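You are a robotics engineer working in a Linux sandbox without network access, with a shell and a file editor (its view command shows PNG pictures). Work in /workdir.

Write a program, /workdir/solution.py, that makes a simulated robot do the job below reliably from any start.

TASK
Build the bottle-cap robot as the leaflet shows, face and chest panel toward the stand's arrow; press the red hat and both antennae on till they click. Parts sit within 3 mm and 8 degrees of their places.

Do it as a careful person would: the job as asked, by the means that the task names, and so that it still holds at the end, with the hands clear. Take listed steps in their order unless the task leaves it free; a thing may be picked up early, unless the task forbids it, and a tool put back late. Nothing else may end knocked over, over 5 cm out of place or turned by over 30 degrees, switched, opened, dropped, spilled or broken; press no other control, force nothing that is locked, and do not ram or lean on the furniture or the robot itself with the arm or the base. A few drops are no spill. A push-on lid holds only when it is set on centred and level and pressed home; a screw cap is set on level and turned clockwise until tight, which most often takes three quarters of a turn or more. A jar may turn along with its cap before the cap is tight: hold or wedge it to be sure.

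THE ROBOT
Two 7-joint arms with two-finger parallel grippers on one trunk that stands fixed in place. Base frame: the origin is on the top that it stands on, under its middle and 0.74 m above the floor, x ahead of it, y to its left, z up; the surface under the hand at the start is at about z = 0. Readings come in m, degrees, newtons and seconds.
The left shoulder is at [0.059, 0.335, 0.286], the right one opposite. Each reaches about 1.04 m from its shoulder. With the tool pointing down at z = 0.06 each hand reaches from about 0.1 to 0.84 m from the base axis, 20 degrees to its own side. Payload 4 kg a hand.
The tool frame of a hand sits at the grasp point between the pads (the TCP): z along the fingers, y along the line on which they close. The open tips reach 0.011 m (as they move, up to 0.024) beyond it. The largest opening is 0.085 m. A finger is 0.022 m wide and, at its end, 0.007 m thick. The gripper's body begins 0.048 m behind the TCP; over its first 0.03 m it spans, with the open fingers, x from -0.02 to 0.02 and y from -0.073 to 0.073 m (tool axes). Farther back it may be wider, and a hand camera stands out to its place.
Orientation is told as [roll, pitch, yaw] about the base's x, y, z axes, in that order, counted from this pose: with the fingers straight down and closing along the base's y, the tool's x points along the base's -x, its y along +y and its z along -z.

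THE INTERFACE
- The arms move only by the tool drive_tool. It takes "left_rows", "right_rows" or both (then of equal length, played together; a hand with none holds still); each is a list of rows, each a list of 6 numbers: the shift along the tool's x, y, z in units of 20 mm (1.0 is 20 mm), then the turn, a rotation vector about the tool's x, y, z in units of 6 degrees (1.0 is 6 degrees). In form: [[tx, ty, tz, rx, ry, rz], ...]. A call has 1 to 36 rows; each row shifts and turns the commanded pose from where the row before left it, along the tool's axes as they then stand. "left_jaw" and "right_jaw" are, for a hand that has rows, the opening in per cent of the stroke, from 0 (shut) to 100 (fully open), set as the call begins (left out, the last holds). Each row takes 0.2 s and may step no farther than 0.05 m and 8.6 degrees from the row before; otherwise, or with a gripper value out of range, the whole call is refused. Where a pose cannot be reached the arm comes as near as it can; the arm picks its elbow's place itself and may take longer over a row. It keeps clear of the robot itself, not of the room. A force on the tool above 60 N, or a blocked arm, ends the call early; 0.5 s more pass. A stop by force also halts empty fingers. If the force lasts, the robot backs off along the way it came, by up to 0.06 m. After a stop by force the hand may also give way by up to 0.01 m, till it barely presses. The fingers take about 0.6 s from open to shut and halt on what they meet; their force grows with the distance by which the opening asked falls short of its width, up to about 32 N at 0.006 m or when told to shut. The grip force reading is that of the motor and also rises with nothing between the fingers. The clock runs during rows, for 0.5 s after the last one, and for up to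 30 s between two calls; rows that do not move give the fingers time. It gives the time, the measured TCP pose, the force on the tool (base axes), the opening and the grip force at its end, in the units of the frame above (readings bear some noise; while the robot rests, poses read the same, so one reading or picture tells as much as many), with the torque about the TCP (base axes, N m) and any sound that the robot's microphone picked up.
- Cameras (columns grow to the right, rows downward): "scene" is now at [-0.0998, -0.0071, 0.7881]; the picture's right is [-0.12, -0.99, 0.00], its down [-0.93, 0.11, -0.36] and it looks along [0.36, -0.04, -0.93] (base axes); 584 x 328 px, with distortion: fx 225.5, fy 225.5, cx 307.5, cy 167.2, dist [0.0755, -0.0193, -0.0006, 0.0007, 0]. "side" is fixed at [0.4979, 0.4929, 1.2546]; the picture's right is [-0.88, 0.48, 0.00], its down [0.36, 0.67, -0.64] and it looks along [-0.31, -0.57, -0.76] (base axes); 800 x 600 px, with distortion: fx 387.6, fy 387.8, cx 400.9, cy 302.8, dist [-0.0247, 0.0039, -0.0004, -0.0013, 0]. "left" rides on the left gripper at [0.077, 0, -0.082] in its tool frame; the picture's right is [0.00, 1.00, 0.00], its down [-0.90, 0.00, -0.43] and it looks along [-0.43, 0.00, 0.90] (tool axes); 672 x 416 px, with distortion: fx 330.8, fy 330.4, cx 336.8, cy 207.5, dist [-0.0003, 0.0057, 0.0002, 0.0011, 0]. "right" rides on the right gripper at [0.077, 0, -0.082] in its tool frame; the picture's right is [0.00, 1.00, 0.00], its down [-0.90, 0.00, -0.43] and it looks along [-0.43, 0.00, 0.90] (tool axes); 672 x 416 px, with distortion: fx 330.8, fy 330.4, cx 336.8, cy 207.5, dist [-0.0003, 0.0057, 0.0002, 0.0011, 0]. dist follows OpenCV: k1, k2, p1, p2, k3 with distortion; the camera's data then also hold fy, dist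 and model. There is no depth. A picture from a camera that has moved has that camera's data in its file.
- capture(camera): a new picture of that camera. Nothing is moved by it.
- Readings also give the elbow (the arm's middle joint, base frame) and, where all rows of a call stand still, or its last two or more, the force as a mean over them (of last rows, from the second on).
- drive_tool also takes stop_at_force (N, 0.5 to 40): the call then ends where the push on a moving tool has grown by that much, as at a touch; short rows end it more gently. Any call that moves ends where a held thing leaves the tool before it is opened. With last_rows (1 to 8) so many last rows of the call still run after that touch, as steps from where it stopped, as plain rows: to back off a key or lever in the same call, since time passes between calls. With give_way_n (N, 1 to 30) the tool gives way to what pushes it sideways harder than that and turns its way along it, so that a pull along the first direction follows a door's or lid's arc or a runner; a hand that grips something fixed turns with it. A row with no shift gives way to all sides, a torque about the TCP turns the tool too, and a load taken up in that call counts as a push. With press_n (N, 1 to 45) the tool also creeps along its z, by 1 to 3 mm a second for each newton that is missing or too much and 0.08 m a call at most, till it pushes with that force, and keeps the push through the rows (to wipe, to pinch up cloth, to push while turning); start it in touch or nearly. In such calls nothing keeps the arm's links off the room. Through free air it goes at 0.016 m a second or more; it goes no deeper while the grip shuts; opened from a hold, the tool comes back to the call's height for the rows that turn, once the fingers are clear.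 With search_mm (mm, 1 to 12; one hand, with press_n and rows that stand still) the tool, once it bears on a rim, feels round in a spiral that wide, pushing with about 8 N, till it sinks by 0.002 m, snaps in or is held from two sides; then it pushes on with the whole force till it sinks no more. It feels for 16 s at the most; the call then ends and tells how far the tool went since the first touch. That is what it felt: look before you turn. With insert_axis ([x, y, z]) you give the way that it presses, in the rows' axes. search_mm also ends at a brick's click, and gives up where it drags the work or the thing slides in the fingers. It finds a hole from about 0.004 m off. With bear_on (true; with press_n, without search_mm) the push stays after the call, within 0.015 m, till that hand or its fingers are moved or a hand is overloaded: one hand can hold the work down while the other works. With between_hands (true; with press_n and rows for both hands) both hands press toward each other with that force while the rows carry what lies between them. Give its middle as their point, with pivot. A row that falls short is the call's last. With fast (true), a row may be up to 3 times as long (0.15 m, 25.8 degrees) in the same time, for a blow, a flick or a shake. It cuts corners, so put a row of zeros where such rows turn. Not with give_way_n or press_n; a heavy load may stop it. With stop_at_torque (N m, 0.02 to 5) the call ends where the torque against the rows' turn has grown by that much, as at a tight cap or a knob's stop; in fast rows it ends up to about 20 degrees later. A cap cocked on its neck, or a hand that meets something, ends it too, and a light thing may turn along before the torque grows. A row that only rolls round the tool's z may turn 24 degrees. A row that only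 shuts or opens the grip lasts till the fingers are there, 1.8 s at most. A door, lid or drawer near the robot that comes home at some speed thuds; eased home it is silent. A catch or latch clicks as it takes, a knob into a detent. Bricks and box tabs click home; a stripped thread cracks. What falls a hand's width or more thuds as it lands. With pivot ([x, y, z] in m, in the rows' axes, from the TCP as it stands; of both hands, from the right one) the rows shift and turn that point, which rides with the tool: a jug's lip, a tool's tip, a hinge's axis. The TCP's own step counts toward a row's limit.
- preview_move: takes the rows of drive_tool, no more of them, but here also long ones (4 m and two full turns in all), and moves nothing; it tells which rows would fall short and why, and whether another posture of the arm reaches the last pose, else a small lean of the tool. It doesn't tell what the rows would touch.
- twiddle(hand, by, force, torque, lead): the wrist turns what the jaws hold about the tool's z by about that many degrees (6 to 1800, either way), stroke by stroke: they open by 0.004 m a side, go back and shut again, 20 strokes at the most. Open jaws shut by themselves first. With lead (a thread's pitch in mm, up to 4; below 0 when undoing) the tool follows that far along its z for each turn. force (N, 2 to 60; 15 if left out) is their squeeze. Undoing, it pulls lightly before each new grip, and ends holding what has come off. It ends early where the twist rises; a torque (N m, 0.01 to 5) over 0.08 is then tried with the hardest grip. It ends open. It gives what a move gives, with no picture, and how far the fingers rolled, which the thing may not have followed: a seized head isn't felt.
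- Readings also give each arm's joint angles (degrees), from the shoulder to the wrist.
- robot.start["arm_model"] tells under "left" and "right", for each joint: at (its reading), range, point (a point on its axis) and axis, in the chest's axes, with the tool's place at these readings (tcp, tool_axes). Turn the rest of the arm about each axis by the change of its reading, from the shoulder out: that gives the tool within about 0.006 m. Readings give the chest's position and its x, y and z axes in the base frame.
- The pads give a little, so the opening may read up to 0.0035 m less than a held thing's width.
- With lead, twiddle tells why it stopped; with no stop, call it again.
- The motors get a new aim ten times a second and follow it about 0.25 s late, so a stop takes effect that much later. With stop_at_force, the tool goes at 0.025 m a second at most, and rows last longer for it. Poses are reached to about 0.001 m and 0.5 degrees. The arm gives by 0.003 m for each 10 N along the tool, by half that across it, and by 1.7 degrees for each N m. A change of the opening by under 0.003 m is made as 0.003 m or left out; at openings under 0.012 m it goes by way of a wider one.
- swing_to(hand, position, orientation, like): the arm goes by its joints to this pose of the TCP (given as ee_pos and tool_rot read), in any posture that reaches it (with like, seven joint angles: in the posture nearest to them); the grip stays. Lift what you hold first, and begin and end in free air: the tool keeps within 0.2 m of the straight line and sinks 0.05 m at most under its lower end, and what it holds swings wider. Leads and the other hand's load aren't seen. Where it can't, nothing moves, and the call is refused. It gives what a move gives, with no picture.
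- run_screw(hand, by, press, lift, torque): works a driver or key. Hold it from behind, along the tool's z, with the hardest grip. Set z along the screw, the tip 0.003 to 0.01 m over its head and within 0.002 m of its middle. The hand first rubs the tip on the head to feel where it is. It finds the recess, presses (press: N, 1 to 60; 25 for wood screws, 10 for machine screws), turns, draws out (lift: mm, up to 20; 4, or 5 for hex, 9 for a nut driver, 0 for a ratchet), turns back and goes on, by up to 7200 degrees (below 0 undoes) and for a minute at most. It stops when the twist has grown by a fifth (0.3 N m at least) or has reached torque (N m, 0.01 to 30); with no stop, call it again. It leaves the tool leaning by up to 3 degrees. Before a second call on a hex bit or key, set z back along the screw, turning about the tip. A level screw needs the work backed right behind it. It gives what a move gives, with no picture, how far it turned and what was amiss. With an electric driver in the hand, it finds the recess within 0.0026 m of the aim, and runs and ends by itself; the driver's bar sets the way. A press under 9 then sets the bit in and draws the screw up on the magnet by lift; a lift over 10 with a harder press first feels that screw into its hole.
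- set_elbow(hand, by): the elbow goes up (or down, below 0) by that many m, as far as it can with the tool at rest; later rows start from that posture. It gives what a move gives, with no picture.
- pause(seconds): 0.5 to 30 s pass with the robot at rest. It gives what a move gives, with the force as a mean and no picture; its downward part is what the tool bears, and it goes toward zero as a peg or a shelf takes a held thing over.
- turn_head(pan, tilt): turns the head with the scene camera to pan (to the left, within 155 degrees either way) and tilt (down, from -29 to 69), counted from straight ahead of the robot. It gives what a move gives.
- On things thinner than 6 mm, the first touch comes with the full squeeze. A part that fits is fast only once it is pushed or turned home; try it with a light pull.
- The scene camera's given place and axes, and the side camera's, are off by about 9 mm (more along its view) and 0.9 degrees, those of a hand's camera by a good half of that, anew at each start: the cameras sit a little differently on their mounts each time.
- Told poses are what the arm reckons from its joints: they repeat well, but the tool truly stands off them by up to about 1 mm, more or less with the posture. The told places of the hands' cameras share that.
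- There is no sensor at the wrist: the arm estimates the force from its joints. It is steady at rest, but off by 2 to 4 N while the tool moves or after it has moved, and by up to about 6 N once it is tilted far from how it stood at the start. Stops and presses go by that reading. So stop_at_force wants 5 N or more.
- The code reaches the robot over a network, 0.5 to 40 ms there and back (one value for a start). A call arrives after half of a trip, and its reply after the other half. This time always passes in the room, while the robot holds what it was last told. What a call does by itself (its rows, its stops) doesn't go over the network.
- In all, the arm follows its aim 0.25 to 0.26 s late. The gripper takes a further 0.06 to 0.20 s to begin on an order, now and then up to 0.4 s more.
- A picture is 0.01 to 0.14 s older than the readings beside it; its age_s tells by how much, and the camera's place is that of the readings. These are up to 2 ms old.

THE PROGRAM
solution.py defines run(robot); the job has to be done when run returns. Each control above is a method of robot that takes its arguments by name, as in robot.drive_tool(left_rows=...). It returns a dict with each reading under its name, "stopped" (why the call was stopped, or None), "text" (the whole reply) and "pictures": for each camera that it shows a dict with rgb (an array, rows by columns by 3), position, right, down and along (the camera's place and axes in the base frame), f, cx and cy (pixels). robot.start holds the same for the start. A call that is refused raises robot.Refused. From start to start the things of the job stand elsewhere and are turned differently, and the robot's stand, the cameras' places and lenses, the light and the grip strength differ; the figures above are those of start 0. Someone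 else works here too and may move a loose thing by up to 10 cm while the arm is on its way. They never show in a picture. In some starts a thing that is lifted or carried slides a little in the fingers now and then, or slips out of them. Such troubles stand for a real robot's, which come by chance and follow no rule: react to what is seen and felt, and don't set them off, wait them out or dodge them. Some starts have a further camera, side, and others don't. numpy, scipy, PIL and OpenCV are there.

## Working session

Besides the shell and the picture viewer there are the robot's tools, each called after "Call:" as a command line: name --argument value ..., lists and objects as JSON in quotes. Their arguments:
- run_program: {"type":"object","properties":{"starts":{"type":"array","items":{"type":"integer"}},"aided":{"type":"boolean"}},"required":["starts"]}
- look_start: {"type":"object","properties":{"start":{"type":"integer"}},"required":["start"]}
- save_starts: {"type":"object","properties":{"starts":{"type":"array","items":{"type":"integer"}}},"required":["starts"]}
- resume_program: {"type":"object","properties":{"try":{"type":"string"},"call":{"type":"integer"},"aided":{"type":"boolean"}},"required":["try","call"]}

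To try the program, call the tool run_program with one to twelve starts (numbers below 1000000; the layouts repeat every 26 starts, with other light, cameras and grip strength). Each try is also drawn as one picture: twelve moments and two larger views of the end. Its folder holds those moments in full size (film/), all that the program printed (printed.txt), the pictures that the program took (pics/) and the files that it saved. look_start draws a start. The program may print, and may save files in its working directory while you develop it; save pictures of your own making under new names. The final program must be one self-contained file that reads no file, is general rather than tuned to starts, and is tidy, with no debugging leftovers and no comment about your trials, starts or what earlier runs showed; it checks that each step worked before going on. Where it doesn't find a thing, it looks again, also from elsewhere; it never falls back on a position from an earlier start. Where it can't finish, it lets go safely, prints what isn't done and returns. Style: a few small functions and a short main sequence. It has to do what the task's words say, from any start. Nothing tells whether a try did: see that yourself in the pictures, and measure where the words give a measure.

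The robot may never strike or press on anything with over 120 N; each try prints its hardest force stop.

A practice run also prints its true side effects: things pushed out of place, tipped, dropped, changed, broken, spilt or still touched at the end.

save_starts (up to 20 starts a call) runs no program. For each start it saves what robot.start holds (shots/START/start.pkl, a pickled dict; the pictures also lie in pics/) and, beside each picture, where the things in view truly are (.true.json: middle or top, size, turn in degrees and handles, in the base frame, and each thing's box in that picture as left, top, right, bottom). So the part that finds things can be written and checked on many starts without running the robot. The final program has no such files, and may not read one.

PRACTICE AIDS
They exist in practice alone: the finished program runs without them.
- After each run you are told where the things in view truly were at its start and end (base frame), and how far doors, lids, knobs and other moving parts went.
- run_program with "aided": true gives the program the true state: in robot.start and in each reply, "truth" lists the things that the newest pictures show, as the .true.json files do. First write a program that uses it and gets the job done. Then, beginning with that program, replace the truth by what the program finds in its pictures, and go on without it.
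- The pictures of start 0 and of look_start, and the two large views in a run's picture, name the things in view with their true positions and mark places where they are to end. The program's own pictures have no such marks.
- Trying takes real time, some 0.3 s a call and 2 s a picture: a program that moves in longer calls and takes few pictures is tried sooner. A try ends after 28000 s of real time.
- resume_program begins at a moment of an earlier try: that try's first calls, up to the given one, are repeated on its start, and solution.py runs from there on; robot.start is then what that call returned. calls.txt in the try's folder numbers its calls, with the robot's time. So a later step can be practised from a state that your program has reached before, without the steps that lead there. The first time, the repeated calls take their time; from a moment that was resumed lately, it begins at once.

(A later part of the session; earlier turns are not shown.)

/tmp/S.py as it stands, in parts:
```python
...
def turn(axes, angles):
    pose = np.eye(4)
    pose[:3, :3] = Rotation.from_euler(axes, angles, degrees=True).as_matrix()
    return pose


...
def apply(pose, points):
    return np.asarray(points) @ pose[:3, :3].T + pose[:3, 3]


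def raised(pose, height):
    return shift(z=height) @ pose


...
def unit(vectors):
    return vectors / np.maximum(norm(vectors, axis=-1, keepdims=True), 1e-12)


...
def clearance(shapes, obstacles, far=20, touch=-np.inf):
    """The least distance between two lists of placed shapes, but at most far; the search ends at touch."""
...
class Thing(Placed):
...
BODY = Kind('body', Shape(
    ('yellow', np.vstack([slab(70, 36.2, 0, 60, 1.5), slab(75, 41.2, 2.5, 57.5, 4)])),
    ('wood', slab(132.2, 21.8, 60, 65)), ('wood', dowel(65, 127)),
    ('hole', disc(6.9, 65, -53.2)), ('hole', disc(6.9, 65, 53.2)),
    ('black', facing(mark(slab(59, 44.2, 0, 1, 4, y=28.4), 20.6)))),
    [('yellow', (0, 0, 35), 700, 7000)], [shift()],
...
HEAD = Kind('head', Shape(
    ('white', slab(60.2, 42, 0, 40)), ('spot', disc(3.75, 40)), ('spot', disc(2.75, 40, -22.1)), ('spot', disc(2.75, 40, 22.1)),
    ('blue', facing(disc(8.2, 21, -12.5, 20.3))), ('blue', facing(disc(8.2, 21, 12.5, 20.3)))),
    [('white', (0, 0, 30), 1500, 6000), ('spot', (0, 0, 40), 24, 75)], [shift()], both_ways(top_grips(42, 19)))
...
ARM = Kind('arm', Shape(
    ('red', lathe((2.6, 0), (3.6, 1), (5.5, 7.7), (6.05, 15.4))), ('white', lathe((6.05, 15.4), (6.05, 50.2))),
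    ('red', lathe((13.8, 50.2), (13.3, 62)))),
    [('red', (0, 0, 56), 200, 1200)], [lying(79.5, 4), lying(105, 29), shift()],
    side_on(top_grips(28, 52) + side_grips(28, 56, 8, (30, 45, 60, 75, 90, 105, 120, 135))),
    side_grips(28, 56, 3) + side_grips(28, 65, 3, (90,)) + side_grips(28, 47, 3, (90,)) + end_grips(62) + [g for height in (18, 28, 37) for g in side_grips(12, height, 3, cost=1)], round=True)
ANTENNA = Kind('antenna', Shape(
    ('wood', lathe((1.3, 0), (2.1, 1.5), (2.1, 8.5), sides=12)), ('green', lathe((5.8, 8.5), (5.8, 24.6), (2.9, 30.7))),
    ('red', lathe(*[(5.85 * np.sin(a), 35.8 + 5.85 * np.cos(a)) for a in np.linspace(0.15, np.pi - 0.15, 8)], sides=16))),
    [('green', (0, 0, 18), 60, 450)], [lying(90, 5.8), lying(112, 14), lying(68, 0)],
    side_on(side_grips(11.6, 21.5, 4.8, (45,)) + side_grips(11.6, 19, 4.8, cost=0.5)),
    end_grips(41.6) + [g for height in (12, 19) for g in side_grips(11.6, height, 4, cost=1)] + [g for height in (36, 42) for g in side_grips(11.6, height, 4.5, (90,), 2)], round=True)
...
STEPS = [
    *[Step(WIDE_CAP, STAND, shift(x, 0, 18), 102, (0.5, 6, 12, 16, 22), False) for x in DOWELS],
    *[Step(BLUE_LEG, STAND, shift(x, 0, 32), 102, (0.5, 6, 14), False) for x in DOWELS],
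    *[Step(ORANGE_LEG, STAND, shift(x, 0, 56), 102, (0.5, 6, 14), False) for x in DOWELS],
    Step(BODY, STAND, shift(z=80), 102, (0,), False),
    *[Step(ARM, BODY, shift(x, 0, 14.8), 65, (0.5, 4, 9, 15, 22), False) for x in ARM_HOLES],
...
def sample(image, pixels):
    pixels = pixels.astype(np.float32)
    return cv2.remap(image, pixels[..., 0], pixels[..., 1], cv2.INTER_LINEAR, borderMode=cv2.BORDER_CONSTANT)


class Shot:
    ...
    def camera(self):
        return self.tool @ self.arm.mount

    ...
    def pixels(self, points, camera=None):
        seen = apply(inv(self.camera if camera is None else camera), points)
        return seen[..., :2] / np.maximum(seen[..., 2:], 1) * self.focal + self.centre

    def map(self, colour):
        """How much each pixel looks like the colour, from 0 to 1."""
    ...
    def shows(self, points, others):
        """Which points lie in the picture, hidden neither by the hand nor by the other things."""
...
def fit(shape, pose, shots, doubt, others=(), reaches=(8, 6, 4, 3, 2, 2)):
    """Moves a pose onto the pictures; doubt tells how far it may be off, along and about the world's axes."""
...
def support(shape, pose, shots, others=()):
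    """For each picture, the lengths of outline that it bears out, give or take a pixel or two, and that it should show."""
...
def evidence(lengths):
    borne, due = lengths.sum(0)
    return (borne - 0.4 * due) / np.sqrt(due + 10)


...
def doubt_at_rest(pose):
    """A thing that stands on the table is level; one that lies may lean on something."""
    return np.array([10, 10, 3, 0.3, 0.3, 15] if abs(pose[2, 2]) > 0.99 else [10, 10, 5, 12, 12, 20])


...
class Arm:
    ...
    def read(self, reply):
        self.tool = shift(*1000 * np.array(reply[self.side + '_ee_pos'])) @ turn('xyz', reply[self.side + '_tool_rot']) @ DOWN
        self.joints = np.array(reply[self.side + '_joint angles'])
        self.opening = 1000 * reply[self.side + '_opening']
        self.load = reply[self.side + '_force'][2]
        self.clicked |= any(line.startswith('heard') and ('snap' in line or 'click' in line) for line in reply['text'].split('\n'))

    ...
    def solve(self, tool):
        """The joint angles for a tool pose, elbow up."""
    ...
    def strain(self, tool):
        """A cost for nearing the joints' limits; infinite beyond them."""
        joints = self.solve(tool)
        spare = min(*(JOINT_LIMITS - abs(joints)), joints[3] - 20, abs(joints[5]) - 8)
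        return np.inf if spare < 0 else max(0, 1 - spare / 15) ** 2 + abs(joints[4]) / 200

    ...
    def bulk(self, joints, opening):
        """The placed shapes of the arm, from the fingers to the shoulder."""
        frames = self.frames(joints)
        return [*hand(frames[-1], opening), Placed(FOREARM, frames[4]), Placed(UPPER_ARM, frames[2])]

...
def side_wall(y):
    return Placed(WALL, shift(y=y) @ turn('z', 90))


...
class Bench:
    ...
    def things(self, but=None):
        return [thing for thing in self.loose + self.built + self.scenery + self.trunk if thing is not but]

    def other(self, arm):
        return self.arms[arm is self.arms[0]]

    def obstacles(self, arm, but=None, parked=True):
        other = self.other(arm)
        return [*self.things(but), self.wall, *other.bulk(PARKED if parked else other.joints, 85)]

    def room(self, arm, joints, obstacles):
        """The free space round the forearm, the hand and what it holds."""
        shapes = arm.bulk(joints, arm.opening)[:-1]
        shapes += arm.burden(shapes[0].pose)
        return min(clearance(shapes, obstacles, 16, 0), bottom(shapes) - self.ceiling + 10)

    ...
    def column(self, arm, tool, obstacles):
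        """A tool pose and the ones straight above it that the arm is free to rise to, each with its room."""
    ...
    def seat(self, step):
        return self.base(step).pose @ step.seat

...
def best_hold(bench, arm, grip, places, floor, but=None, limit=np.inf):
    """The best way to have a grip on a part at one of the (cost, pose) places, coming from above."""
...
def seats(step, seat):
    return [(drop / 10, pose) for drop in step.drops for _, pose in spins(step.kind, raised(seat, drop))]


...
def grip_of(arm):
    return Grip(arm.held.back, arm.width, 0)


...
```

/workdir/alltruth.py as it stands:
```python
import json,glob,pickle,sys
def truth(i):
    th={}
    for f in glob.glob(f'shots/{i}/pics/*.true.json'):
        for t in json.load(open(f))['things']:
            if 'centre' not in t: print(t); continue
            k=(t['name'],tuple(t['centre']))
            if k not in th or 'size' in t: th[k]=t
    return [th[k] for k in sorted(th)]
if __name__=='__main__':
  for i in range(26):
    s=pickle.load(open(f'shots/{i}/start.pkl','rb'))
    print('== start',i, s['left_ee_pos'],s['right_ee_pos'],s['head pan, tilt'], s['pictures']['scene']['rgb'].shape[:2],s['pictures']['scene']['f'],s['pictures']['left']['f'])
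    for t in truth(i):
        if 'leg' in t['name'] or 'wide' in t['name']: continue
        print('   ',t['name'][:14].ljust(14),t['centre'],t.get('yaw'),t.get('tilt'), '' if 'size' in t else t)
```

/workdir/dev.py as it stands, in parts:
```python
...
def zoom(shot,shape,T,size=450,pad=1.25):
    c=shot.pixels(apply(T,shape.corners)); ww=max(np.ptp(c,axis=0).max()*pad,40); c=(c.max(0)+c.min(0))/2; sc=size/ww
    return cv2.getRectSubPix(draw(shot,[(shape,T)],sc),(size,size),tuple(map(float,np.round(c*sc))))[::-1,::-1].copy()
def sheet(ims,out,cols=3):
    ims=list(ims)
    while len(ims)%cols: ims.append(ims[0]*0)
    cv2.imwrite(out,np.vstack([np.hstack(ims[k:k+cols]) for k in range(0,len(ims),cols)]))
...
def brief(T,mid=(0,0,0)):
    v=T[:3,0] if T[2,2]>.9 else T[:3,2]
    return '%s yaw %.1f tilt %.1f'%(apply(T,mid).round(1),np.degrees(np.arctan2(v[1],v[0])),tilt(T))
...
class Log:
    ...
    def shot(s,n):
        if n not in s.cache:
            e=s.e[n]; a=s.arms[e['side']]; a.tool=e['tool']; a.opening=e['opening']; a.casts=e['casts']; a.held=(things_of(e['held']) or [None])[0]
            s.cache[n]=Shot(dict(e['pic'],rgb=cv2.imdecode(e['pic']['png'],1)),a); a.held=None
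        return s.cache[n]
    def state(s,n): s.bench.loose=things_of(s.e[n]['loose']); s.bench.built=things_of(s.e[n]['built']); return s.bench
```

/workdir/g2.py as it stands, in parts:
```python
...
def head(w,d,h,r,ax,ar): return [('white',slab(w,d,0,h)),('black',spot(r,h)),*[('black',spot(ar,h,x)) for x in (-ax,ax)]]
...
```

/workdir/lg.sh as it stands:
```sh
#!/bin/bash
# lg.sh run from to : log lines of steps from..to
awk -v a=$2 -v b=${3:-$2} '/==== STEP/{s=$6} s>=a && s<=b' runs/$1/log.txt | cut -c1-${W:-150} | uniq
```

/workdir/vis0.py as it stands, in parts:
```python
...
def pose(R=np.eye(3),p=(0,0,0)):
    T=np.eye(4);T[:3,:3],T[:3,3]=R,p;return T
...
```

```bash
cd /workdir && ./lg.sh 012_start3 13 14 | grep -v '^       ' | head -40; echo; ./lg.sh 012_start7 9 | grep -v '^       ' | head -40; cat dev.py sim.py | head -120
```

```text
[550 799s #123] ==== STEP 13 antenna
[550 799s #123] TAKE antenna right cost 9.2 [ 262.5 -561.3   11. ] yaw -23.8 tilt 90.2 tilt 0/0 w 41.6 open 55.6
[561 824s #126] review [123, 124, 125] antenna missing [] tray [ 283.3 -465.3    0.7] yaw -89.4
[563 826s #126]   push short 0.2 [-0.1  0.1 -0.1] z 29.9 load 0.2 open 55.6
[565 829s #126] taken, opening 41.3
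[565 829s #126] LAY DOWN
[568 836s #126]   push short 0.3 [ 0.1 -0.3  0.2] z 31.1 load 1.2 open 41.3
[570 839s #126] TAKE antenna left cost 6.5 [ 332.  -365.2   11.8] yaw 90.3 tilt 90.2 tilt 15/75 w 11.6 open 25.6
[587 866s #129] review [126, 127, 128] antenna missing [] tray [ 283.5 -464.2    0.4] yaw -90.2
[589 869s #129]   push short 0.6 [ 0.2 -0.5 -0.4] z 32.6 load 0.0 open 25.5
[591 872s #129] taken, opening 11.5
[591 872s #129] SNAG the left arm has no free way
[591 872s #129] LAY DOWN
[593 900s #129]   push short 0.4 [-0.2  0.2  0.4] z 33.0 load -0.3 open 11.5
[600 914s #129] END cpu 103 pictures 129

[390 606s #88] ==== STEP 9 arm
[390 606s #88] TAKE arm left cost 8.2 [ 265.3 -415.8   13.2] yaw 5.1 tilt 80.6 tilt 16/5 w 28.0 open 42.0
[401 620s #91] review [88, 89, 90] arm missing [] tray [ 289.3 -286.6    3.4] yaw -92.9
[403 624s #91]   push short 0.3 [ 0.1  0.1 -0.2] z 42.6 load 2.3 open 40.8
[405 627s #91] taken, opening 26.8
[405 627s #91] LAY DOWN
[408 635s #91]   push short 2.7 [ 0.1 -0.6  2.7] z 46.0 load 5.4 open 25.6
[409 636s #91]   push short 2.7 [ 0.1 -0.7  2.7] z 46.0 load 4.8 open 25.6
[411 639s #91] TAKE arm right cost 4.6 [ 311.8 -249.5   19. ] yaw -92.6 tilt 79.5 tilt 5/75 w 28.0 open 42.0
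[427 665s #94] review [91, 92, 93] arm missing [] tray [ 288.8 -288.6    2.4] yaw -93.0
[431 671s #94]   push short 0.7 [ 0.3  0.2 -0.5] z 38.0 load 2.1 open 42.0
[433 673s #94] taken, opening 28.0
[433 673s #94] SNAG the right arm has no free way
[433 673s #94] LAY DOWN
[436 704s #94]   push short 0.6 [-0.2 -0.5  0.1] z 40.1 load 0.9 open 28.0
[441 714s #94] END cpu 73 pictures 94
"""offline helpers"""
import sys,glob,pickle,time,json,os,types
import numpy as np,cv2
np.set_printoptions(suppress=True,precision=2,linewidth=200)
def source(): return ''.join(open(f).read() for f in sorted(glob.glob('/workdir/src/[a-y]_*.py')))
S=types.ModuleType('S'); sys.modules['S']=S
open('/tmp/S.py','w').write(source()); exec(compile(source(),'/tmp/S.py','exec'),S.__dict__)
globals().update({k:v for k,v in S.__dict__.items() if not k.startswith('__')})
class Fake:
    def __init__(s,start): s.start=start
def draw(shot,things,scale=1,colour=(255,255,0)):
    im=cv2.resize(np.clip(shot.rgb*190,0,255).astype(np.uint8),None,fx=scale,fy=scale,interpolation=cv2.INTER_CUBIC)[...,::-1].copy()
    for shape,T in things:
        i,rim=shape.outline(apply(inv(T),shot.camera[:3,3]))
        for u,v in (shot.pixels(apply(T,shape.points[i]))+.5)*scale-.5:
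            if abs(u)<1e4 and abs(v)<1e4: cv2.circle(im,(int(round(u)),int(round(v))),1 if scale>2.5 else 0,colour,-1)
    return im
def zoom(shot,shape,T,size=450,pad=1.25):
    c=shot.pixels(apply(T,shape.corners)); ww=max(np.ptp(c,axis=0).max()*pad,40); c=(c.max(0)+c.min(0))/2; sc=size/ww
    return cv2.getRectSubPix(draw(shot,[(shape,T)],sc),(size,size),tuple(map(float,np.round(c*sc))))[::-1,::-1].copy()
def sheet(ims,out,cols=3):
    ims=list(ims)
    while len(ims)%cols: ims.append(ims[0]*0)
    cv2.imwrite(out,np.vstack([np.hstack(ims[k:k+cols]) for k in range(0,len(ims),cols)]))
def tilt(T): return np.degrees(np.arccos(np.clip(T[2,2],-1,1)))
def brief(T,mid=(0,0,0)):
    v=T[:3,0] if T[2,2]>.9 else T[:3,2]
    return '%s yaw %.1f tilt %.1f'%(apply(T,mid).round(1),np.degrees(np.arctan2(v[1],v[0])),tilt(T))
KINDS=[STAND,TRAY,WIDE_CAP,BLUE_LEG,ORANGE_LEG,NECK,BODY,HEAD,HAT,ARM,ANTENNA]
TRUE={'robot stand':STAND,'wide bottle cap':WIDE_CAP,'blue leg piece':BLUE_LEG,'orange leg piece':ORANGE_LEG,'bottle cap':NECK,'robot body':BODY,'robot head':HEAD,'toothpaste cap':HAT,'robot arm':ARM,'antenna':ANTENNA}
BYNAME={k.name:k for k in KINDS}
def things_of(l): return [Thing(BYNAME[n],p) for n,p in l]
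class Log:
    def __init__(s,name):
        s.dir=sorted(glob.glob('/workdir/runs/%s*'%name))[-1]; d=pickle.load(open(s.dir+'/log.pkl','rb')); s.d=d; s.e=d['shots']; s.trace=d['trace']
        s.no=int(s.dir.split('start')[-1]); s.start=pickle.load(open('/workdir/shots/%d/start.pkl'%(s.no%26),'rb'))
        s.bench=Bench(Fake(s.start)); s.arms={a.side:a for a in s.bench.arms}
        for e in s.e: s.arms[e['side']].mount=e['mount']
        s.cache={}
        if 'mounts' in d:
            for k,m in d['mounts'].items(): s.arms[k].mount=m
            if d['scenery']: s.bench.scenery=around_tray(d['scenery'][0])
        else:
            for k,r in (('right',range(8,13)),('left',range(13,18))): calibrate(s.arms[k],[(s.shot(n),detect(STAND,[s.shot(n)],times=1)[0][1].pose) for n in r])
    def shot(s,n):
        if n not in s.cache:
            e=s.e[n]; a=s.arms[e['side']]; a.tool=e['tool']; a.opening=e['opening']; a.casts=e['casts']; a.held=(things_of(e['held']) or [None])[0]
            s.cache[n]=Shot(dict(e['pic'],rgb=cv2.imdecode(e['pic']['png'],1)),a); a.held=None
        return s.cache[n]
    def state(s,n): s.bench.loose=things_of(s.e[n]['loose']); s.bench.built=things_of(s.e[n]['built']); return s.bench
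"""kinematic stand-in for the robot (no pictures) to test routes and plans"""
from dev import *
from alltruth import truth
class Kin:
    class Refused(Exception): pass
    def __init__(s,i):
        s.start=pickle.load(open('shots/%d/start.pkl'%i,'rb')); s.r=dict(s.start); s.arms={k:Arm(s,k) for k in ('left','right')}; s.t=0
        s.pose={k:a.tool for k,a in s.arms.items()}
    def set(s,k,T,q=None):
        s.pose[k]=T; s.r=dict(s.r); s.r[k+'_ee_pos']=T[:3,3]/1000; s.r[k+'_tool_rot']=Rotation.from_matrix((T@DOWN)[:3,:3]).as_euler('xyz',degrees=True)
        s.r[k+'_joint angles']=s.arms[k].solve(T) if q is None else q; s.r['stopped']=None; return s.r
    def swing_to(s,hand,position,orientation,like):
        s.t+=1+abs(np.array(like)-s.r[hand+'_joint angles']).max()/20
        return s.set(hand,shift(*1000*np.array(position))@turn('xyz',orientation)@DOWN,np.array(like))
    def drive_tool(s,**k):
        h='left' if 'left_rows' in k else 'right'; T=s.pose[h]
        for r in k[h+'_rows']: T=T@twist(np.array(r)*[20,20,20,6,6,6]); s.t+=.2
        if h+'_jaw' in k: s.r[h+'_opening']=k[h+'_jaw']*.00085
        s.t+=.5; return s.set(h,T)
    def pause(s,seconds): s.t+=seconds; s.r['stopped']=None; return s.r
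    def capture(s,camera): return s.start
def true_things(i):
    out=[]
    for t in truth(i):
        if t['name'] in TRUE:
            K=TRUE[t['name']]; R=turn('z',t['yaw'])@turn('x',t['tilt']) if t['tilt'] else turn('z',t['yaw'])
            out.append(Thing(K,shift(*1000*np.array(t['centre']))@R@shift(*-K.shape.middle)))
    return out
```

```bash
cd /workdir && ./lg.sh 012_start5 11 | head -60; cat vw.py
```

```text
[476 771s #109] ==== STEP 11 head
[476 771s #109] TAKE head right cost 1.7 [ 332.8 -350.9   23.8] yaw -90.2 tilt 0.1 tilt 0/0 w 42.0 open 56.0
[499 821s #115] review [109, 110, 111, 112, 113, 114] head missing [] tray [ 283.7 -265.6    0.2] yaw -90.2
       head [ 332.  -349.8   24.8] yaw 89.9 tilt 0.0 sup 0.80/1189
[499 821s #115] SNAG the head is not where it was
[499 821s #115] TAKE head right cost 1.7 [ 332.  -349.8   24.8] yaw 89.9 tilt 0.0 tilt 0/0 w 42.0 open 56.0
[519 850s #121] review [115, 116, 117, 118, 119, 120] head missing [] tray [ 283.4 -265.7    0.4] yaw -90.1
       head [ 331.7 -351.6   25. ] yaw 89.8 tilt 0.3 sup 0.85/1182
[521 856s #121]   push short 0.5 [-0.3 -0.   0.4] z 46.5 load -1.5 open 56.0
[523 859s #121] taken, opening 42.0
[533 868s #124] locate [121, 122, 123] ['stand', 'body']
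       stand [327.1  38.2  -1.7] yaw 160.9 tilt 0.1 0.94/57 0.92/80 0.86/104
       body [326.6  38.   80.1] yaw 161.1 tilt 0.3 0.56/198 0.50/256 0.58/93
[533 868s #124] held moved [-0.4  0.1  2.5] [0.2 0.  0. ] 0.58/206 0.58/206 0.62/206
[536 872s #124]   push short 0.4 [ 0.2 -0.2  0.4] z 245.2 load -0.3 open 42.0
[537 875s #124]   push short 0.9 [ 0.3 -0.5  0.8] z 201.6 load 1.0 open 42.0
[544 881s #126] locate [124, 125] ['stand']
       stand [327.   38.5  -1.4] yaw 160.4 tilt 0.1 0.61/106 0.94/56
       body [326.5  38.3  80.4] yaw 160.5 tilt 0.3 0.21/183 0.20/195
[544 881s #126] in place True [124, 125] [-0.9  0.4  0.2] [-0.3  0.1  0.4] 0.64/169 0.71/190
"""vw.py out run:n[:mode] ... ; mode h = zoom on held, f = full, sN = zoom on seat of step N"""
from dev import *
logs={}; ims=[]; SZ=int(os.environ.get('SZ',400))
for a in sys.argv[2:]:
    r,n,*m=a.split(':'); n=int(n); m=m[0] if m else 'f'
    L=logs.get(r) or logs.setdefault(r,Log(r)); sh=L.shot(n); b=L.state(n); e=L.e[n]
    if m=='h':
        t=things_of(e['held'])[0]; im=zoom(sh,t.shape,e['tool']@t.pose,SZ,2.0)
    elif m[0]=='s':
        st=STEPS[int(m[1:])-1]; im=zoom(sh,st.kind.shape,b.seat(st),SZ,1.8)
    else:
        im=draw(sh,[(t.shape,t.pose) for t in b.loose+b.built]+[(t.shape,e['tool']@t.pose) for t in things_of(e['held'])] if m=='f' else [])[::-1,::-1].copy()
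    cv2.putText(im,a,(4,14),0,.45,(0,0,255),1); ims.append(im)
sheet(ims,'v/%s.png'%sys.argv[1],int(os.environ.get('COLS',4 if ims[0].shape[0]==ims[0].shape[1] else 2)))
```

```bash
cd /workdir && ./lg.sh 012_start1 8 9 | grep -v '^       '| head -70; ./lg.sh 012_start1 14 | tail -32;
```

```text
[324 510s #77] ==== STEP 8 arm
[324 510s #77] TAKE arm left cost 2.8 [ 277.9 -301.3   33.8] yaw -5.4 tilt 0.3 tilt 0/0 w 28.0 open 42.0
[339 532s #80] review [77, 78, 79] arm missing [] tray [ 333.6 -415.5    0.7] yaw -89.9
[341 535s #80]   push short 0.2 [-0.1 -0.1  0. ] z 78.5 load 1.4 open 43.7
[343 538s #80] taken, opening 27.4
[344 547s #80]     swing_to [] stopped (left hand): the held thing left the tool; the commanded pose is now the measured one
[344 547s #80] SNAG the arm slipped out of the fingers
[344 547s #80] TAKE arm right cost 8.9 [ 285.2 -532.7   11.2] yaw -158.3 tilt 78.1 tilt 3/15 w 12.0 open 26.0
[356 569s #83] review [80, 81, 82] arm missing ['arm'] tray [ 333.4 -416.     2.7] yaw -90.3
[358 573s #83]   push short 0.8 [-0.1  0.3 -0.8] z 36.5 load 0.6 open 25.9
[360 575s #83] taken, opening 11.5
[360 575s #83] LAY DOWN
[364 593s #83]   push short 1.2 [-0.   0.1  1.2] z 36.4 load 2.1 open 11.5
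[366 596s #83] TAKE arm right cost 4.8 [ 353.7 -445.3   16.6] yaw -180.0 tilt 79.5 tilt 4/75 w 28.0 open 42.0
[376 619s #86] review [83, 84, 85] arm missing ['arm'] tray [ 332.9 -414.1    1.4] yaw -90.4
[378 622s #86]   push short 0.4 [-0.3  0.1 -0.2] z 38.6 load 1.4 open 42.5
[380 625s #86] taken, opening 27.8
[394 643s #89] locate [86, 87, 88] ['stand', 'body']
[394 643s #89] held moved [-1.1 -0.1 -0.1] [0.2 0.8 0.7] 0.60/102 0.48/102 0.56/102
[397 647s #89]   push short 0.3 [-0.   0.2  0.2] z 202.0 load 2.2 open 27.8
[398 649s #89]   push short 0.4 [-0.   0.1 -0.4] z 172.2 load 3.1 open 27.8
[407 657s #91] locate [89, 90] ['stand', 'body']
[407 657s #91] in place True [89, 90] [-0.4 -0.7  0. ] [-0.1  0.1  0.8] 0.62/99 0.89/40
[407 657s #91] ==== STEP 9 arm
[418 681s #94] review [91, 92, 93] None missing [] tray [ 334.3 -414.5   -0.4] yaw -90.5
[418 681s #94] TAKE arm right cost 8.2 [ 315.2 -233.3    8.5] yaw -22.5 tilt 79.8 tilt 20/19 w 12.0 open 20.0
[430 698s #97] review [94, 95, 96] arm missing [] tray [ 336.2 -415.2    2.4] yaw -89.7
[430 698s #97] SNAG the arm is not where it was
[431 700s #97] TAKE arm right cost 8.1 [ 316.2 -237.6   12.6] yaw -23.0 tilt 79.2 tilt 19/19 w 12.0 open 20.0
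[442 711s #100] review [97, 98, 99] arm missing [] tray [ 335.1 -415.6    1.7] yaw -89.9
[446 716s #100]   push short 0.5 [-0.5  0.2  0.1] z 35.3 load 0.4 open 20.4
[448 720s #100] taken, opening 11.8
[448 720s #100] LAY DOWN
[451 725s #100]   push short 0.4 [-0.2  0.3 -0.2] z 40.1 load 1.3 open 11.8
[453 727s #100] TAKE arm right cost 4.6 [ 355.4 -314.8   16.8] yaw -89.5 tilt 79.4 tilt 4/75 w 28.0 open 42.0
[463 737s #103] review [100, 101, 102] arm missing [] tray [ 332.8 -416.1    1.4] yaw -90.5
[465 740s #103]   push short 0.8 [-0.7 -0.4 -0.2] z 39.2 load 0.8 open 41.4
[467 743s #103] taken, opening 27.8
[481 761s #106] locate [103, 104, 105] ['stand', 'body']
[481 761s #106] held moved [-0.8 -0.1  0.2] [0.1 0.2 0.4] 0.45/102 0.58/102 0.54/102
[484 765s #106]   push short 0.1 [-0.1 -0.  -0.1] z 201.2 load 0.9 open 27.8
[485 766s #106]   push short 0.4 [-0.4 -0.1 -0.2] z 171.9 load 2.4 open 27.8
[492 773s #108] locate [106, 107] ['stand', 'body']
[492 773s #108] in place True [106, 107] [ 0.7 -0.2 -0.4] [-0.8 -0.6  1.4] 0.59/92 0.85/39
[744 1138s #154]   push short 0.9 [-0.5  0.7  0.3] z 220.2 load 3.6 open 11.5
[745 1138s #154]   push short 2.3 [-0.7  0.8  2. ] z 219.9 load 7.6 open 11.5
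[746 1139s #154]   push short 3.9 [-0.8  1.   3.7] z 219.6 load 12.6 open 11.5
[747 1140s #154]   push short 5.8 [-1.   1.6  5.4] z 219.3 load 18.3 open 11.5
[748 1141s #154]   push short 7.6 [-1.1  2.1  7.2] z 219.1 load 24.7 open 11.5
[749 1142s #154] pressed False [ 295.2 -152.9  220. ]
[756 1148s #156] locate [154, 155] ['stand', 'body', 'head']
       stand [ 339.6 -160.4   -1.5] yaw -170.2 tilt 0.3 0.90/16 0.00/0
       body [ 337.5 -161.5   80.2] yaw -168.2 tilt 0.3 0.56/249 0.58/85
       head [ 337.7 -162.4  156.7] yaw 174.3 tilt 0.3 0.50/204 0.59/212
[756 1148s #156] in place True [154, 155] [0.1 0.2 1.2] [-0.3 -0.6 -1.6] 0.85/69 0.81/70
[759 1160s #156]   push short 1.5 [0.8 0.2 1.3] z 253.8 load 4.9 open 0.0
[760 1160s #156]   push short 2.7 [0.8 0.4 2.6] z 253.1 load 8.8 open 0.0
[761 1161s #156]   push short 4.3 [0.6 0.6 4.2] z 252.7 load 10.4 open 0.0
[762 1162s #156]   push short 6.1 [1.1 1.  5.9] z 252.4 load 13.2 open 0.0
[763 1163s #156]   push short 8.0 [1.6 1.2 7.8] z 252.3 load 17.6 open 0.0
[764 1164s #156]     drive_tool ['heard: snap'] None
[764 1164s #156]   push short 9.5 [0.5 1.2 9.4] z 251.9 load 21.2 open 0.0
[765 1165s #156] pressed True [ 316.6 -159.9  252.8]
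[772 1172s #158] locate [156, 157] ['stand', 'head']
       stand [ 340.3 -162.6   -1.3] yaw -168.7 tilt 0.3 0.85/77 0.84/64
       body [ 338.2 -163.7   80.4] yaw -166.7 tilt 0.3 0.34/84 0.34/61
       head [ 340.6 -164.9  157.5] yaw 174.6 tilt 0.4 0.57/163 0.59/147
[772 1172s #158] in place True [156, 157] [-0.  -0.3  0.4] [ 0.1 -0.3 -0.4] 0.88/46 0.84/42
[775 1180s #158]   push short 0.7 [ 0.2  0.6 -0.3] z 198.4 load -0.2 open 55.9
[777 1183s #158]   push short 0.6 [ 0.2  0.5 -0.3] z 198.4 load 1.8 open 42.2
[789 1211s #161] locate [158, 159, 160] ['stand', 'head']
       stand [ 338.8 -161.8   -3.9] yaw -168.4 tilt 0.3 0.81/103 0.67/98 0.83/82
       body [ 336.7 -162.9   77.8] yaw -166.4 tilt 0.3 0.25/139 0.16/116 0.44/78
       head [ 339.4 -163.5  155.5] yaw -170.5 tilt 0.4 0.44/167 0.45/165 0.61/106
[789 1211s #161] SNAG the head does not face the way of the arrow
[791 1219s #161] END cpu 95 pictures 161
```

```bash
cd /workdir && cat > t20.py <<'EOF'
from dev import *
L=Log(sys.argv[1]); ns=list(map(int,sys.argv[2:])); b=L.state(ns[0]); head=[t for t in b.loose if t.kind is HEAD][0]
ims=[]
for n in ns:
    sh=L.shot(n); ims.append(zoom(sh,HEAD.shape,head.pose,330,1.5))
sheet(ims,'v/head.png',4)
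shots=[L.shot(n) for n in ns[:6]]
for P in (head.pose,head.pose@turn('z',180)):
    p=fit(HEAD.shape,P,shots,doubt_at_rest(P),b.things(head)); l=support(HEAD.shape,p,shots,b.things(head)); print(brief(p),l.round(0).tolist(),evidence(l))
EOF
python3 t20.py 012_start5 109 110 111 112 113 114 115 116 117 118 119 120
```

```text
[ 331.9 -349.9    4.8] yaw -90.1 tilt 0.0 [[127.0, 173.0], [121.0, 135.0], [129.0, 173.0], [198.0, 239.0], [205.0, 284.0], [183.0, 210.0]] 13.653734620949589
[ 331.9 -349.9    4.8] yaw 89.9 tilt 0.0 [[123.0, 144.0], [122.0, 168.0], [125.0, 144.0], [200.0, 286.0], [199.0, 237.0], [183.0, 210.0]] 13.763230571033796
```

View /workdir/v/head.png

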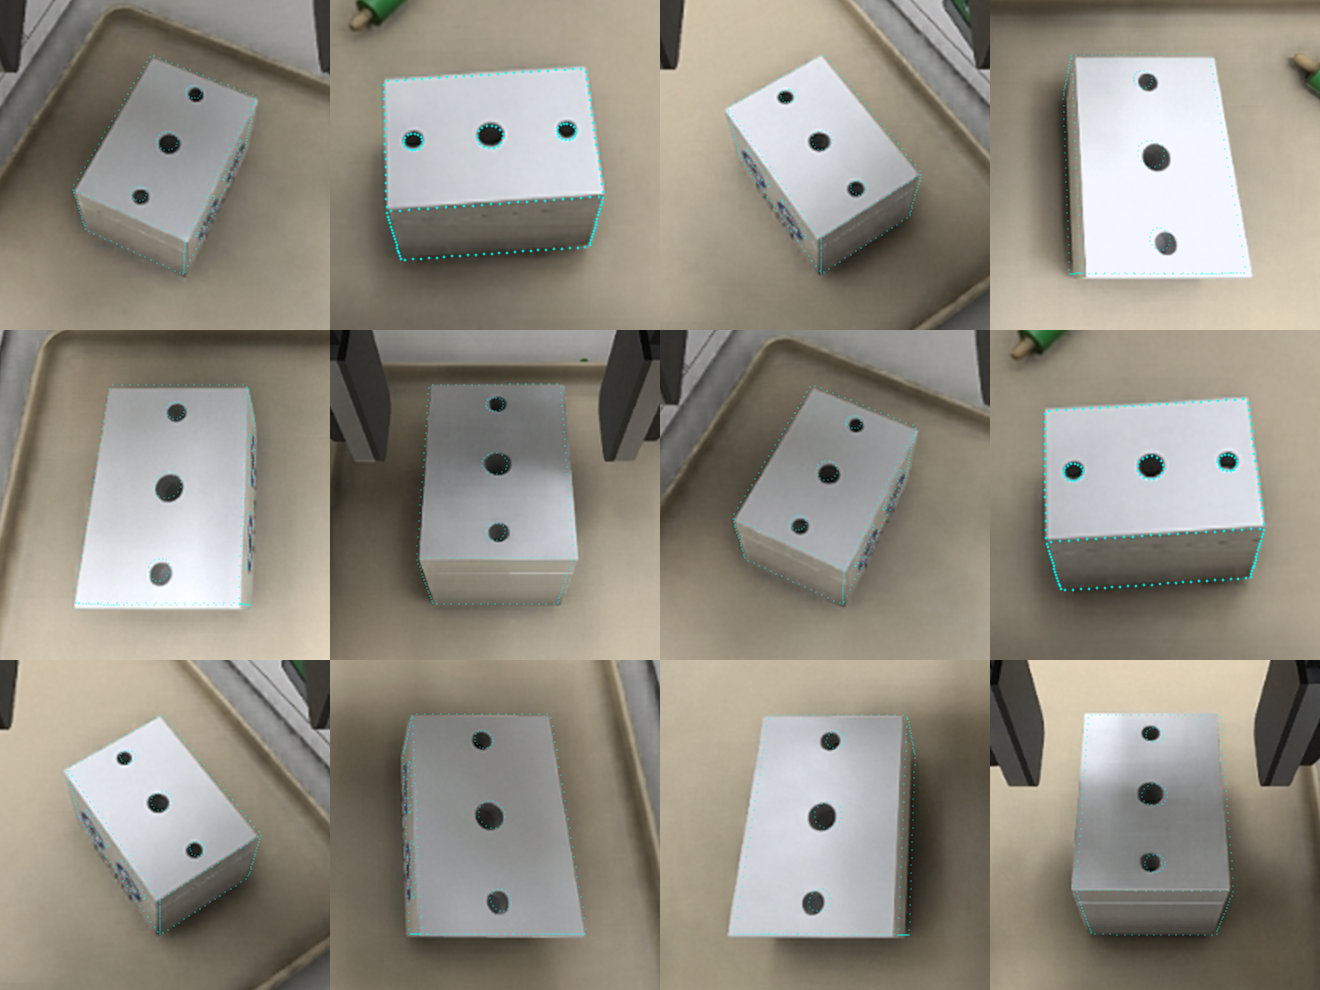

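```bash
cd /workdir && cat > t21.py <<'EOF'
from dev import *
ims=[]
for r in sys.argv[1:]:
  L=Log(r)
  for K,y,w,h in ((HEAD,21,30,40),(BODY,20.6,37,60)):
    ns=[n for n,e in enumerate(L.e) if 'take' in e['stack'] and any(k==K.name for k,_ in e['loose'])]
    ns=[n for n in ns if 'circle' in L.e[n]['stack']]
    row=[]
    for n in ns:
        sh=L.shot(n); b=L.state(n); t=[t for t in b.loose if t.kind is K][0]
        if norm(sh.pixels(t.middle)-sh.centre)>60: continue
        for s in (1,-1):
            P=t.pose if s>0 else t.pose@turn('z',180)
            c=unit(apply(inv(P),sh.camera[:3,3])-(0,-y,h/2))[1]
            if c<-0.1:
                X,Z=np.meshgrid(np.linspace(-w,w,160),np.linspace(h,0,110))
                im=np.clip(sample(sh.rgb,sh.pixels(apply(P,np.dstack([X,np.full_like(X,-y),Z]))))*220,0,255).astype(np.uint8)[...,::-1].copy()
                cv2.putText(im,'%d %d %.2f'%(n,s,c),(2,10),0,.35,(0,0,255)); row.append(im)
    row=row[:4]
    ims+=row+[np.zeros((110,160,3),np.uint8)]*(4-len(row))
sheet(ims,'v/face.png',8)
EOF
python3 t21.py 012_start1 012_start2 012_start3 012_start5 012_start6 011_start0 011_start4
```

```text
(no output)
```

View /workdir/v/face.png

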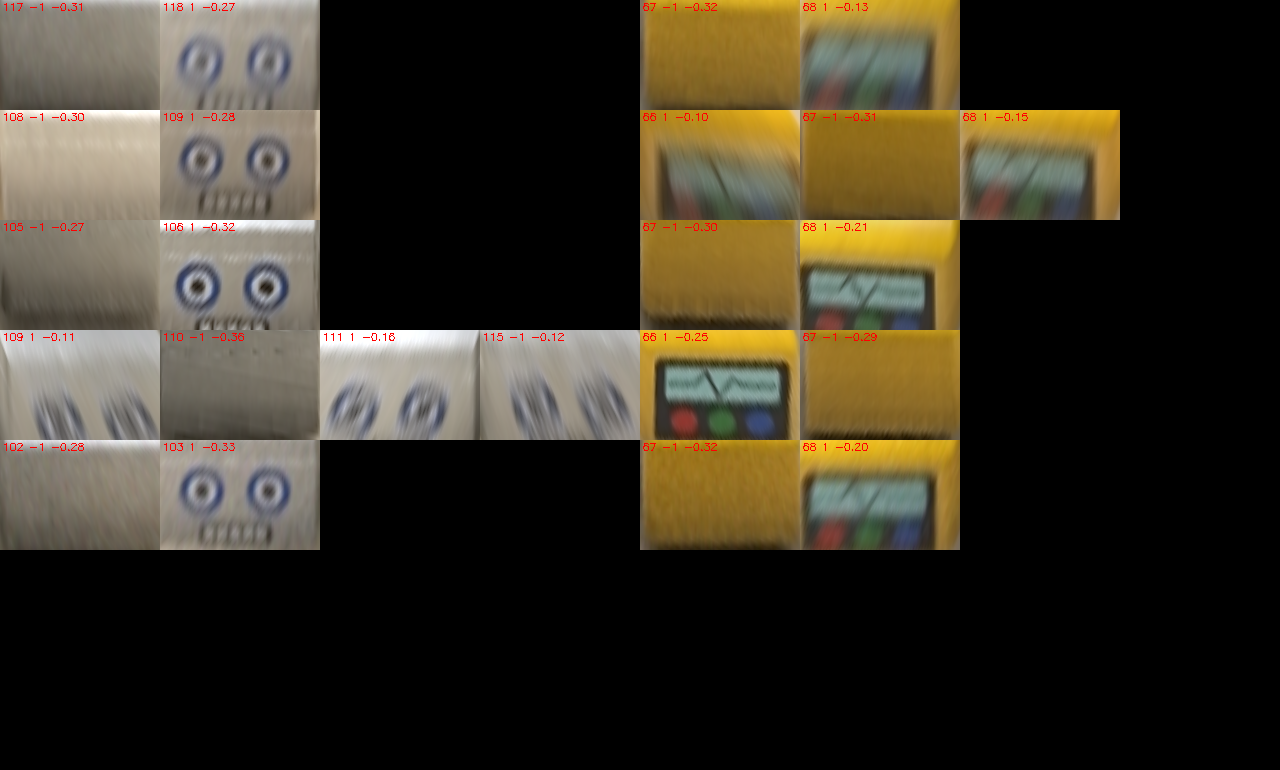

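```bash
cd /workdir && cat > t22.py <<'EOF'
from dev import *
for r in sys.argv[1:]:
  L=Log(r)
  for K in (HEAD,BODY):
    out=[]
    for n,e in enumerate(L.e):
        if not any(k==K.name for k,_ in e['loose']): continue
        b=L.state(n); t=[t for t in b.loose if t.kind is K][0]
        cam=e['tool']@e['mount']; v=apply(inv(cam),t.middle)
        if v[2]<0 or abs(v[0]/v[2])>.9 or abs(v[1]/v[2])>.55: continue
        sh=L.shot(n)
        for s in (1,-1):
            P=t.pose if s>0 else t.pose@turn('z',180)
            grid=np.array([[[x,-21,z] for x in range(-24,25,3)] for z in range(12,31,3)],float)
            pts=apply(P,grid); c=unit(apply(inv(P),sh.camera[:3,3])-(0,-21,20))[1]
            if c<-0.1 and sh.shows(pts.reshape(-1,3),b.things(t)).mean()>.95:
                g=np.log(np.maximum(sample(sh.rgb,sh.pixels(pts))[...,0],.02)); busy=abs(g[:,1:]-g[:,:-1]).mean()
                out.append((s,-c,busy,norm(v)))
    for s in (1,-1): print(r,K.name,s,' '.join('%.2f/%.0f:%.0f'%(c,d,bz*1000) for a,c,bz,d in out if a==s)[:260])
EOF
python3 t22.py 012_start1 012_start2 012_start3 012_start5 012_start6 011_start0 011_start4
```

```text
012_start1 head 1 0.40/298:279 0.42/202:310 0.37/208:300 0.41/188:308 0.10/540:21 0.11/517:25 0.35/322:142 0.26/531:46 0.13/528:27 0.18/519:31 0.18/521:34 0.26/532:39 0.27/259:161
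012_start1 head -1 0.27/330:16 0.26/325:21 0.31/260:19
012_start1 body 1 0.13/260:85
012_start1 body -1 0.31/260:14
012_start2 head 1 0.26/529:73 0.13/531:42 0.18/519:51 0.18/520:52 0.26/530:71 0.28/260:198
012_start2 head -1 0.28/330:10 0.14/449:47 0.30/260:12 0.12/175:29
012_start2 body 1 0.14/260:82
012_start2 body -1 0.30/260:13
012_start3 head 1 0.19/295:157 0.13/550:59 0.13/549:55 0.18/607:39 0.20/516:79 0.21/515:82 0.32/260:271 0.12/167:209
012_start3 head -1 0.27/322:13 0.27/260:18
012_start3 body 1 0.30/273:165 0.41/306:195 0.41/307:192 0.18/277:208 0.30/278:171 0.41/310:175 0.40/311:184 0.31/278:172 0.41/311:191 0.20/260:121
012_start3 body -1 0.29/260:23
012_start5 head 1 0.20/361:108 0.26/358:265 0.40/331:340 0.15/516:55 0.11/260:39 0.16/260:99 0.37/260:18
012_start5 head -1 0.23/355:17 0.12/565:19 0.36/260:15 0.12/260:107 0.16/260:148
012_start5 body 1 0.24/260:130
012_start5 body -1 0.28/260:14
012_start6 head 1 0.20/294:35 0.28/593:67 0.38/578:90 0.34/568:74 0.35/570:73 0.28/595:67 0.33/260:211
012_start6 head -1 0.28/321:19 0.28/260:24
012_start6 body 1 0.19/260:98
012_start6 body -1 0.31/260:22
011_start0 head 1 
011_start0 head -1 0.14/588:17
011_start0 body 1 
011_start0 body -1 
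011_start4 head 1 0.59/188:473 0.64/212:446 0.20/561:69 0.28/552:84 0.27/538:74 0.28/541:76 0.21/563:65 0.18/601:30 0.21/511:57 0.21/510:50
011_start4 head -1 0.12/481:32 0.12/481:25 0.10/161:33
011_start4 body 1 
011_start4 body -1 
```

```bash
cd /workdir && cat > t23.py <<'EOF'
from dev import *
for r,side,K,stepno in (('012_start7','right',ARM,9),('012_start3','left',ANTENNA,13),('012_start5','left',ANTENNA,13)):
    L=Log(r); n=len(L.e)-1; b=L.state(n); arm=L.arms[side]; b.ceiling=14
    b.wall=side_wall(max([450]+[t[1][1,3]+190 for t in L.e[18]['loose']]))
    call=L.e[n]['call']
    for c in range(call,call+8):
        nm,k,rep=L.trace[c]
        if k.get(side+'_jaw')==0: break
    rep=L.trace[c+1][2]; arm.read(dict(rep)); arm.aim=arm.tool
    th=min([t for t in b.loose if t.kind is K],key=lambda t:norm(t.middle-arm.tool[:3,3])); b.loose.remove(th)
    arm.held=Thing(K,inv(L.trace and (lambda q:(arm.read(q),arm.tool)[1])(L.trace[c][2]))@th.pose); arm.read(rep); arm.width=arm.opening
    o=b.other(arm); o.read(rep)
    step=STEPS[stepno-1]; hold=best_hold(b,arm,grip_of(arm),seats(step,b.seat(step)),0)
    above=raised(hold.tool,step.entry-step.seat[2,3]+14-(inv(b.seat(step))@hold.tool@arm.held.pose)[2,3])
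    obs=b.obstacles(arm,parked=False)
    print(r,'now',arm.joints,'goal',arm.solve(above),above[:3,3],'other',o.joints)
    print(' start col',[round(x,1) for x,_ in b.column(arm,arm.tool,obs)])
    print(' end col',[round(x,1) for x,_ in b.column(arm,above,obs)])
    t=time.time()
    for _ in range(100): b.room(arm,arm.solve(above),obs)
    print('ms/check',(time.time()-t)*10)
    sh=arm.bulk(arm.solve(above),arm.opening)
    for i,s in enumerate(sh):
        for ob in obs:
            d=clearance([s],[ob],16)
            if d<12: print('   ',i,getattr(getattr(ob,'kind',None),'name',obs.index(ob)),round(d,1))
    pickle.dump((r,side),open('/tmp/x','wb'))
EOF
python3 t23.py
```

```text
012_start7 now [  4.   30.9   0.7 129.3 -13.9  34.  -91.1] goal [ 101.72   49.71   -0.     94.     56.75   93.34 -152.88] [239.97  74.73 218.77] other [  1.4 -24.    1.2 123.1  -0.3 -20.1   0.8]
 start col [np.float64(15.2), 16, 16, 16, 16, 16, 16, 16, 16, 16, 16, 16, 16, 16, 16, 16, 16, 16, 16, 16, 16, 16, 16, 16, 16, 16, 16]
 end col [np.float64(-50.9), np.float64(-53.1), np.float64(-51.7), np.float64(-49.3), np.float64(-53.9), np.float64(-52.7), np.float64(-49.4), np.float64(-54.3), np.float64(-50.3), np.float64(-50.9), np.float64(-51.8), np.float64(-48.3), np.float64(-51.5), np.float64(-46.1), np.float64(-50.5), np.float64(-45.8), np.float64(-49.0)]
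ms/check 0.5237340927124023
    3 19 -50.9
    4 17 -47.2
    4 19 -44.0
012_start3 now [  66.3   65.5    0.8   45.1   -7.9   57.1 -151.8] goal [ 104.76   49.07    0.     95.13   77.92   82.21 -142.78] [ 229.1  -205.03  234.92] other [  0.  -23.9   0.2 123.    0.4 -20.2  -0.2]
 start col [16, 16, 16, 16, 16, 16, 16, 16, 16, 16, 16, 16, np.float64(5.8)]
 end col [np.float64(-49.2), np.float64(-47.7), np.float64(-49.7), np.float64(-47.3), np.float64(-49.8), np.float64(-47.4), np.float64(-49.4), np.float64(-48.0), np.float64(-48.4), np.float64(-49.1), np.float64(-47.0), np.float64(-49.0), np.float64(-48.8), np.float64(-46.9), np.float64(-45.6), np.float64(-49.3)]
ms/check 0.5370950698852539
    0 hat 8.5
    3 19 -49.2
    4 18 -46.9
    4 19 -46.3
012_start5 now [ 77.6  58.3  -2.2  36.   10.4  74.4 142.9] goal [  5.24  46.34   0.    98.39 -54.76  94.41 150.66] [362.41  49.16 236.27] other [ -0.4 -24.1  -0.1 123.    0.7 -19.9  -0.8]
 start col [np.float64(8.7)]
 end col [np.float64(5.6), 16, 16, 16, 16, 16, 16, 16, 16, 16, 16, 16, 16, 16, 16]
ms/check 0.9932851791381836
    0 body 12.0
    0 hat 5.6
    4 18 -51.0
```

```bash
cd /workdir && cat >> t23.py <<'EOF'
for lift in (0,15,30,60):
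    T=raised(arm.tool,lift); q=arm.solve(T); print(lift,T[:3,3],q,arm.strain(T),b.room(arm,q,obs))
    for i,s in enumerate(arm.bulk(q,arm.opening)[:-1]):
        for ob in obs:
            d=clearance([s],[ob],16)
            if d<12: print('   ',i,getattr(getattr(ob,'kind',None),'name',obs.index(ob)-len(obs)),round(d,1))
EOF
python3 t23.py | tail -14; ./lg.sh 012_start5 13 | grep -v '^       ' | head -20
```

```text
    2 -2 -3.3
    3 -3 11.3
    3 -2 0.6
30 [ 251.2 -378.6  213.3] [ 78.31  58.02   0.    31.09   8.26  79.43 144.27] 0.10939425511025241 -13.807004395200792
    1 -9 11.8
    2 -3 4.3
    2 -2 -13.8
    3 -3 -2.5
    3 -2 -13.1
60 [ 251.2 -378.6  243.3] [ 78.31  58.63   0.    24.29   8.14  85.55 145.16] 0.550384268825419 -24.53795015063031
    2 -3 -24.5
    2 -2 -32.9
    3 -3 -31.8
    3 -2 -42.4
[586 934s #133] ==== STEP 13 antenna
[586 934s #133] TAKE antenna left cost 9.5 [ 254.5 -379.9   10.9] yaw 136.6 tilt 88.7 tilt 14/75 w 11.6 open 25.6
[597 963s #136] review [133, 134, 135] antenna missing [] tray [ 283.9 -264.8    2.3] yaw -89.7
[599 966s #136]   push short 0.5 [ 0.3 -0.4  0.2] z 33.5 load 1.2 open 25.3
[601 970s #136] taken, opening 11.5
[601 970s #136] SNAG the left arm has no free way
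[601 970s #136] LAY DOWN
[603 985s #136]   push short 0.9 [-0.2 -0.9 -0.1] z 34.4 load 0.5 open 11.5
[610 999s #136] END cpu 83 pictures 136
```

```bash
cd /workdir && python3 - <<'EOF'
import cv2,glob,numpy as np
ims=[]
for i in range(26):
    f=glob.glob(f'shots/{i}/pics/*side.png')
    if f:
        im=cv2.resize(cv2.imread(f[0]),(400,300),interpolation=cv2.INTER_AREA); cv2.putText(im,str(i),(4,20),0,.7,(0,0,255),2); ims.append(im)
print(len(ims)); ims=ims[:16]
while len(ims)%4: ims.append(ims[0]*0)
cv2.imwrite('v/rooms.png',np.vstack([np.hstack(ims[k:k+4]) for k in range(0,len(ims),4)]))
EOF
```

```text
9
```

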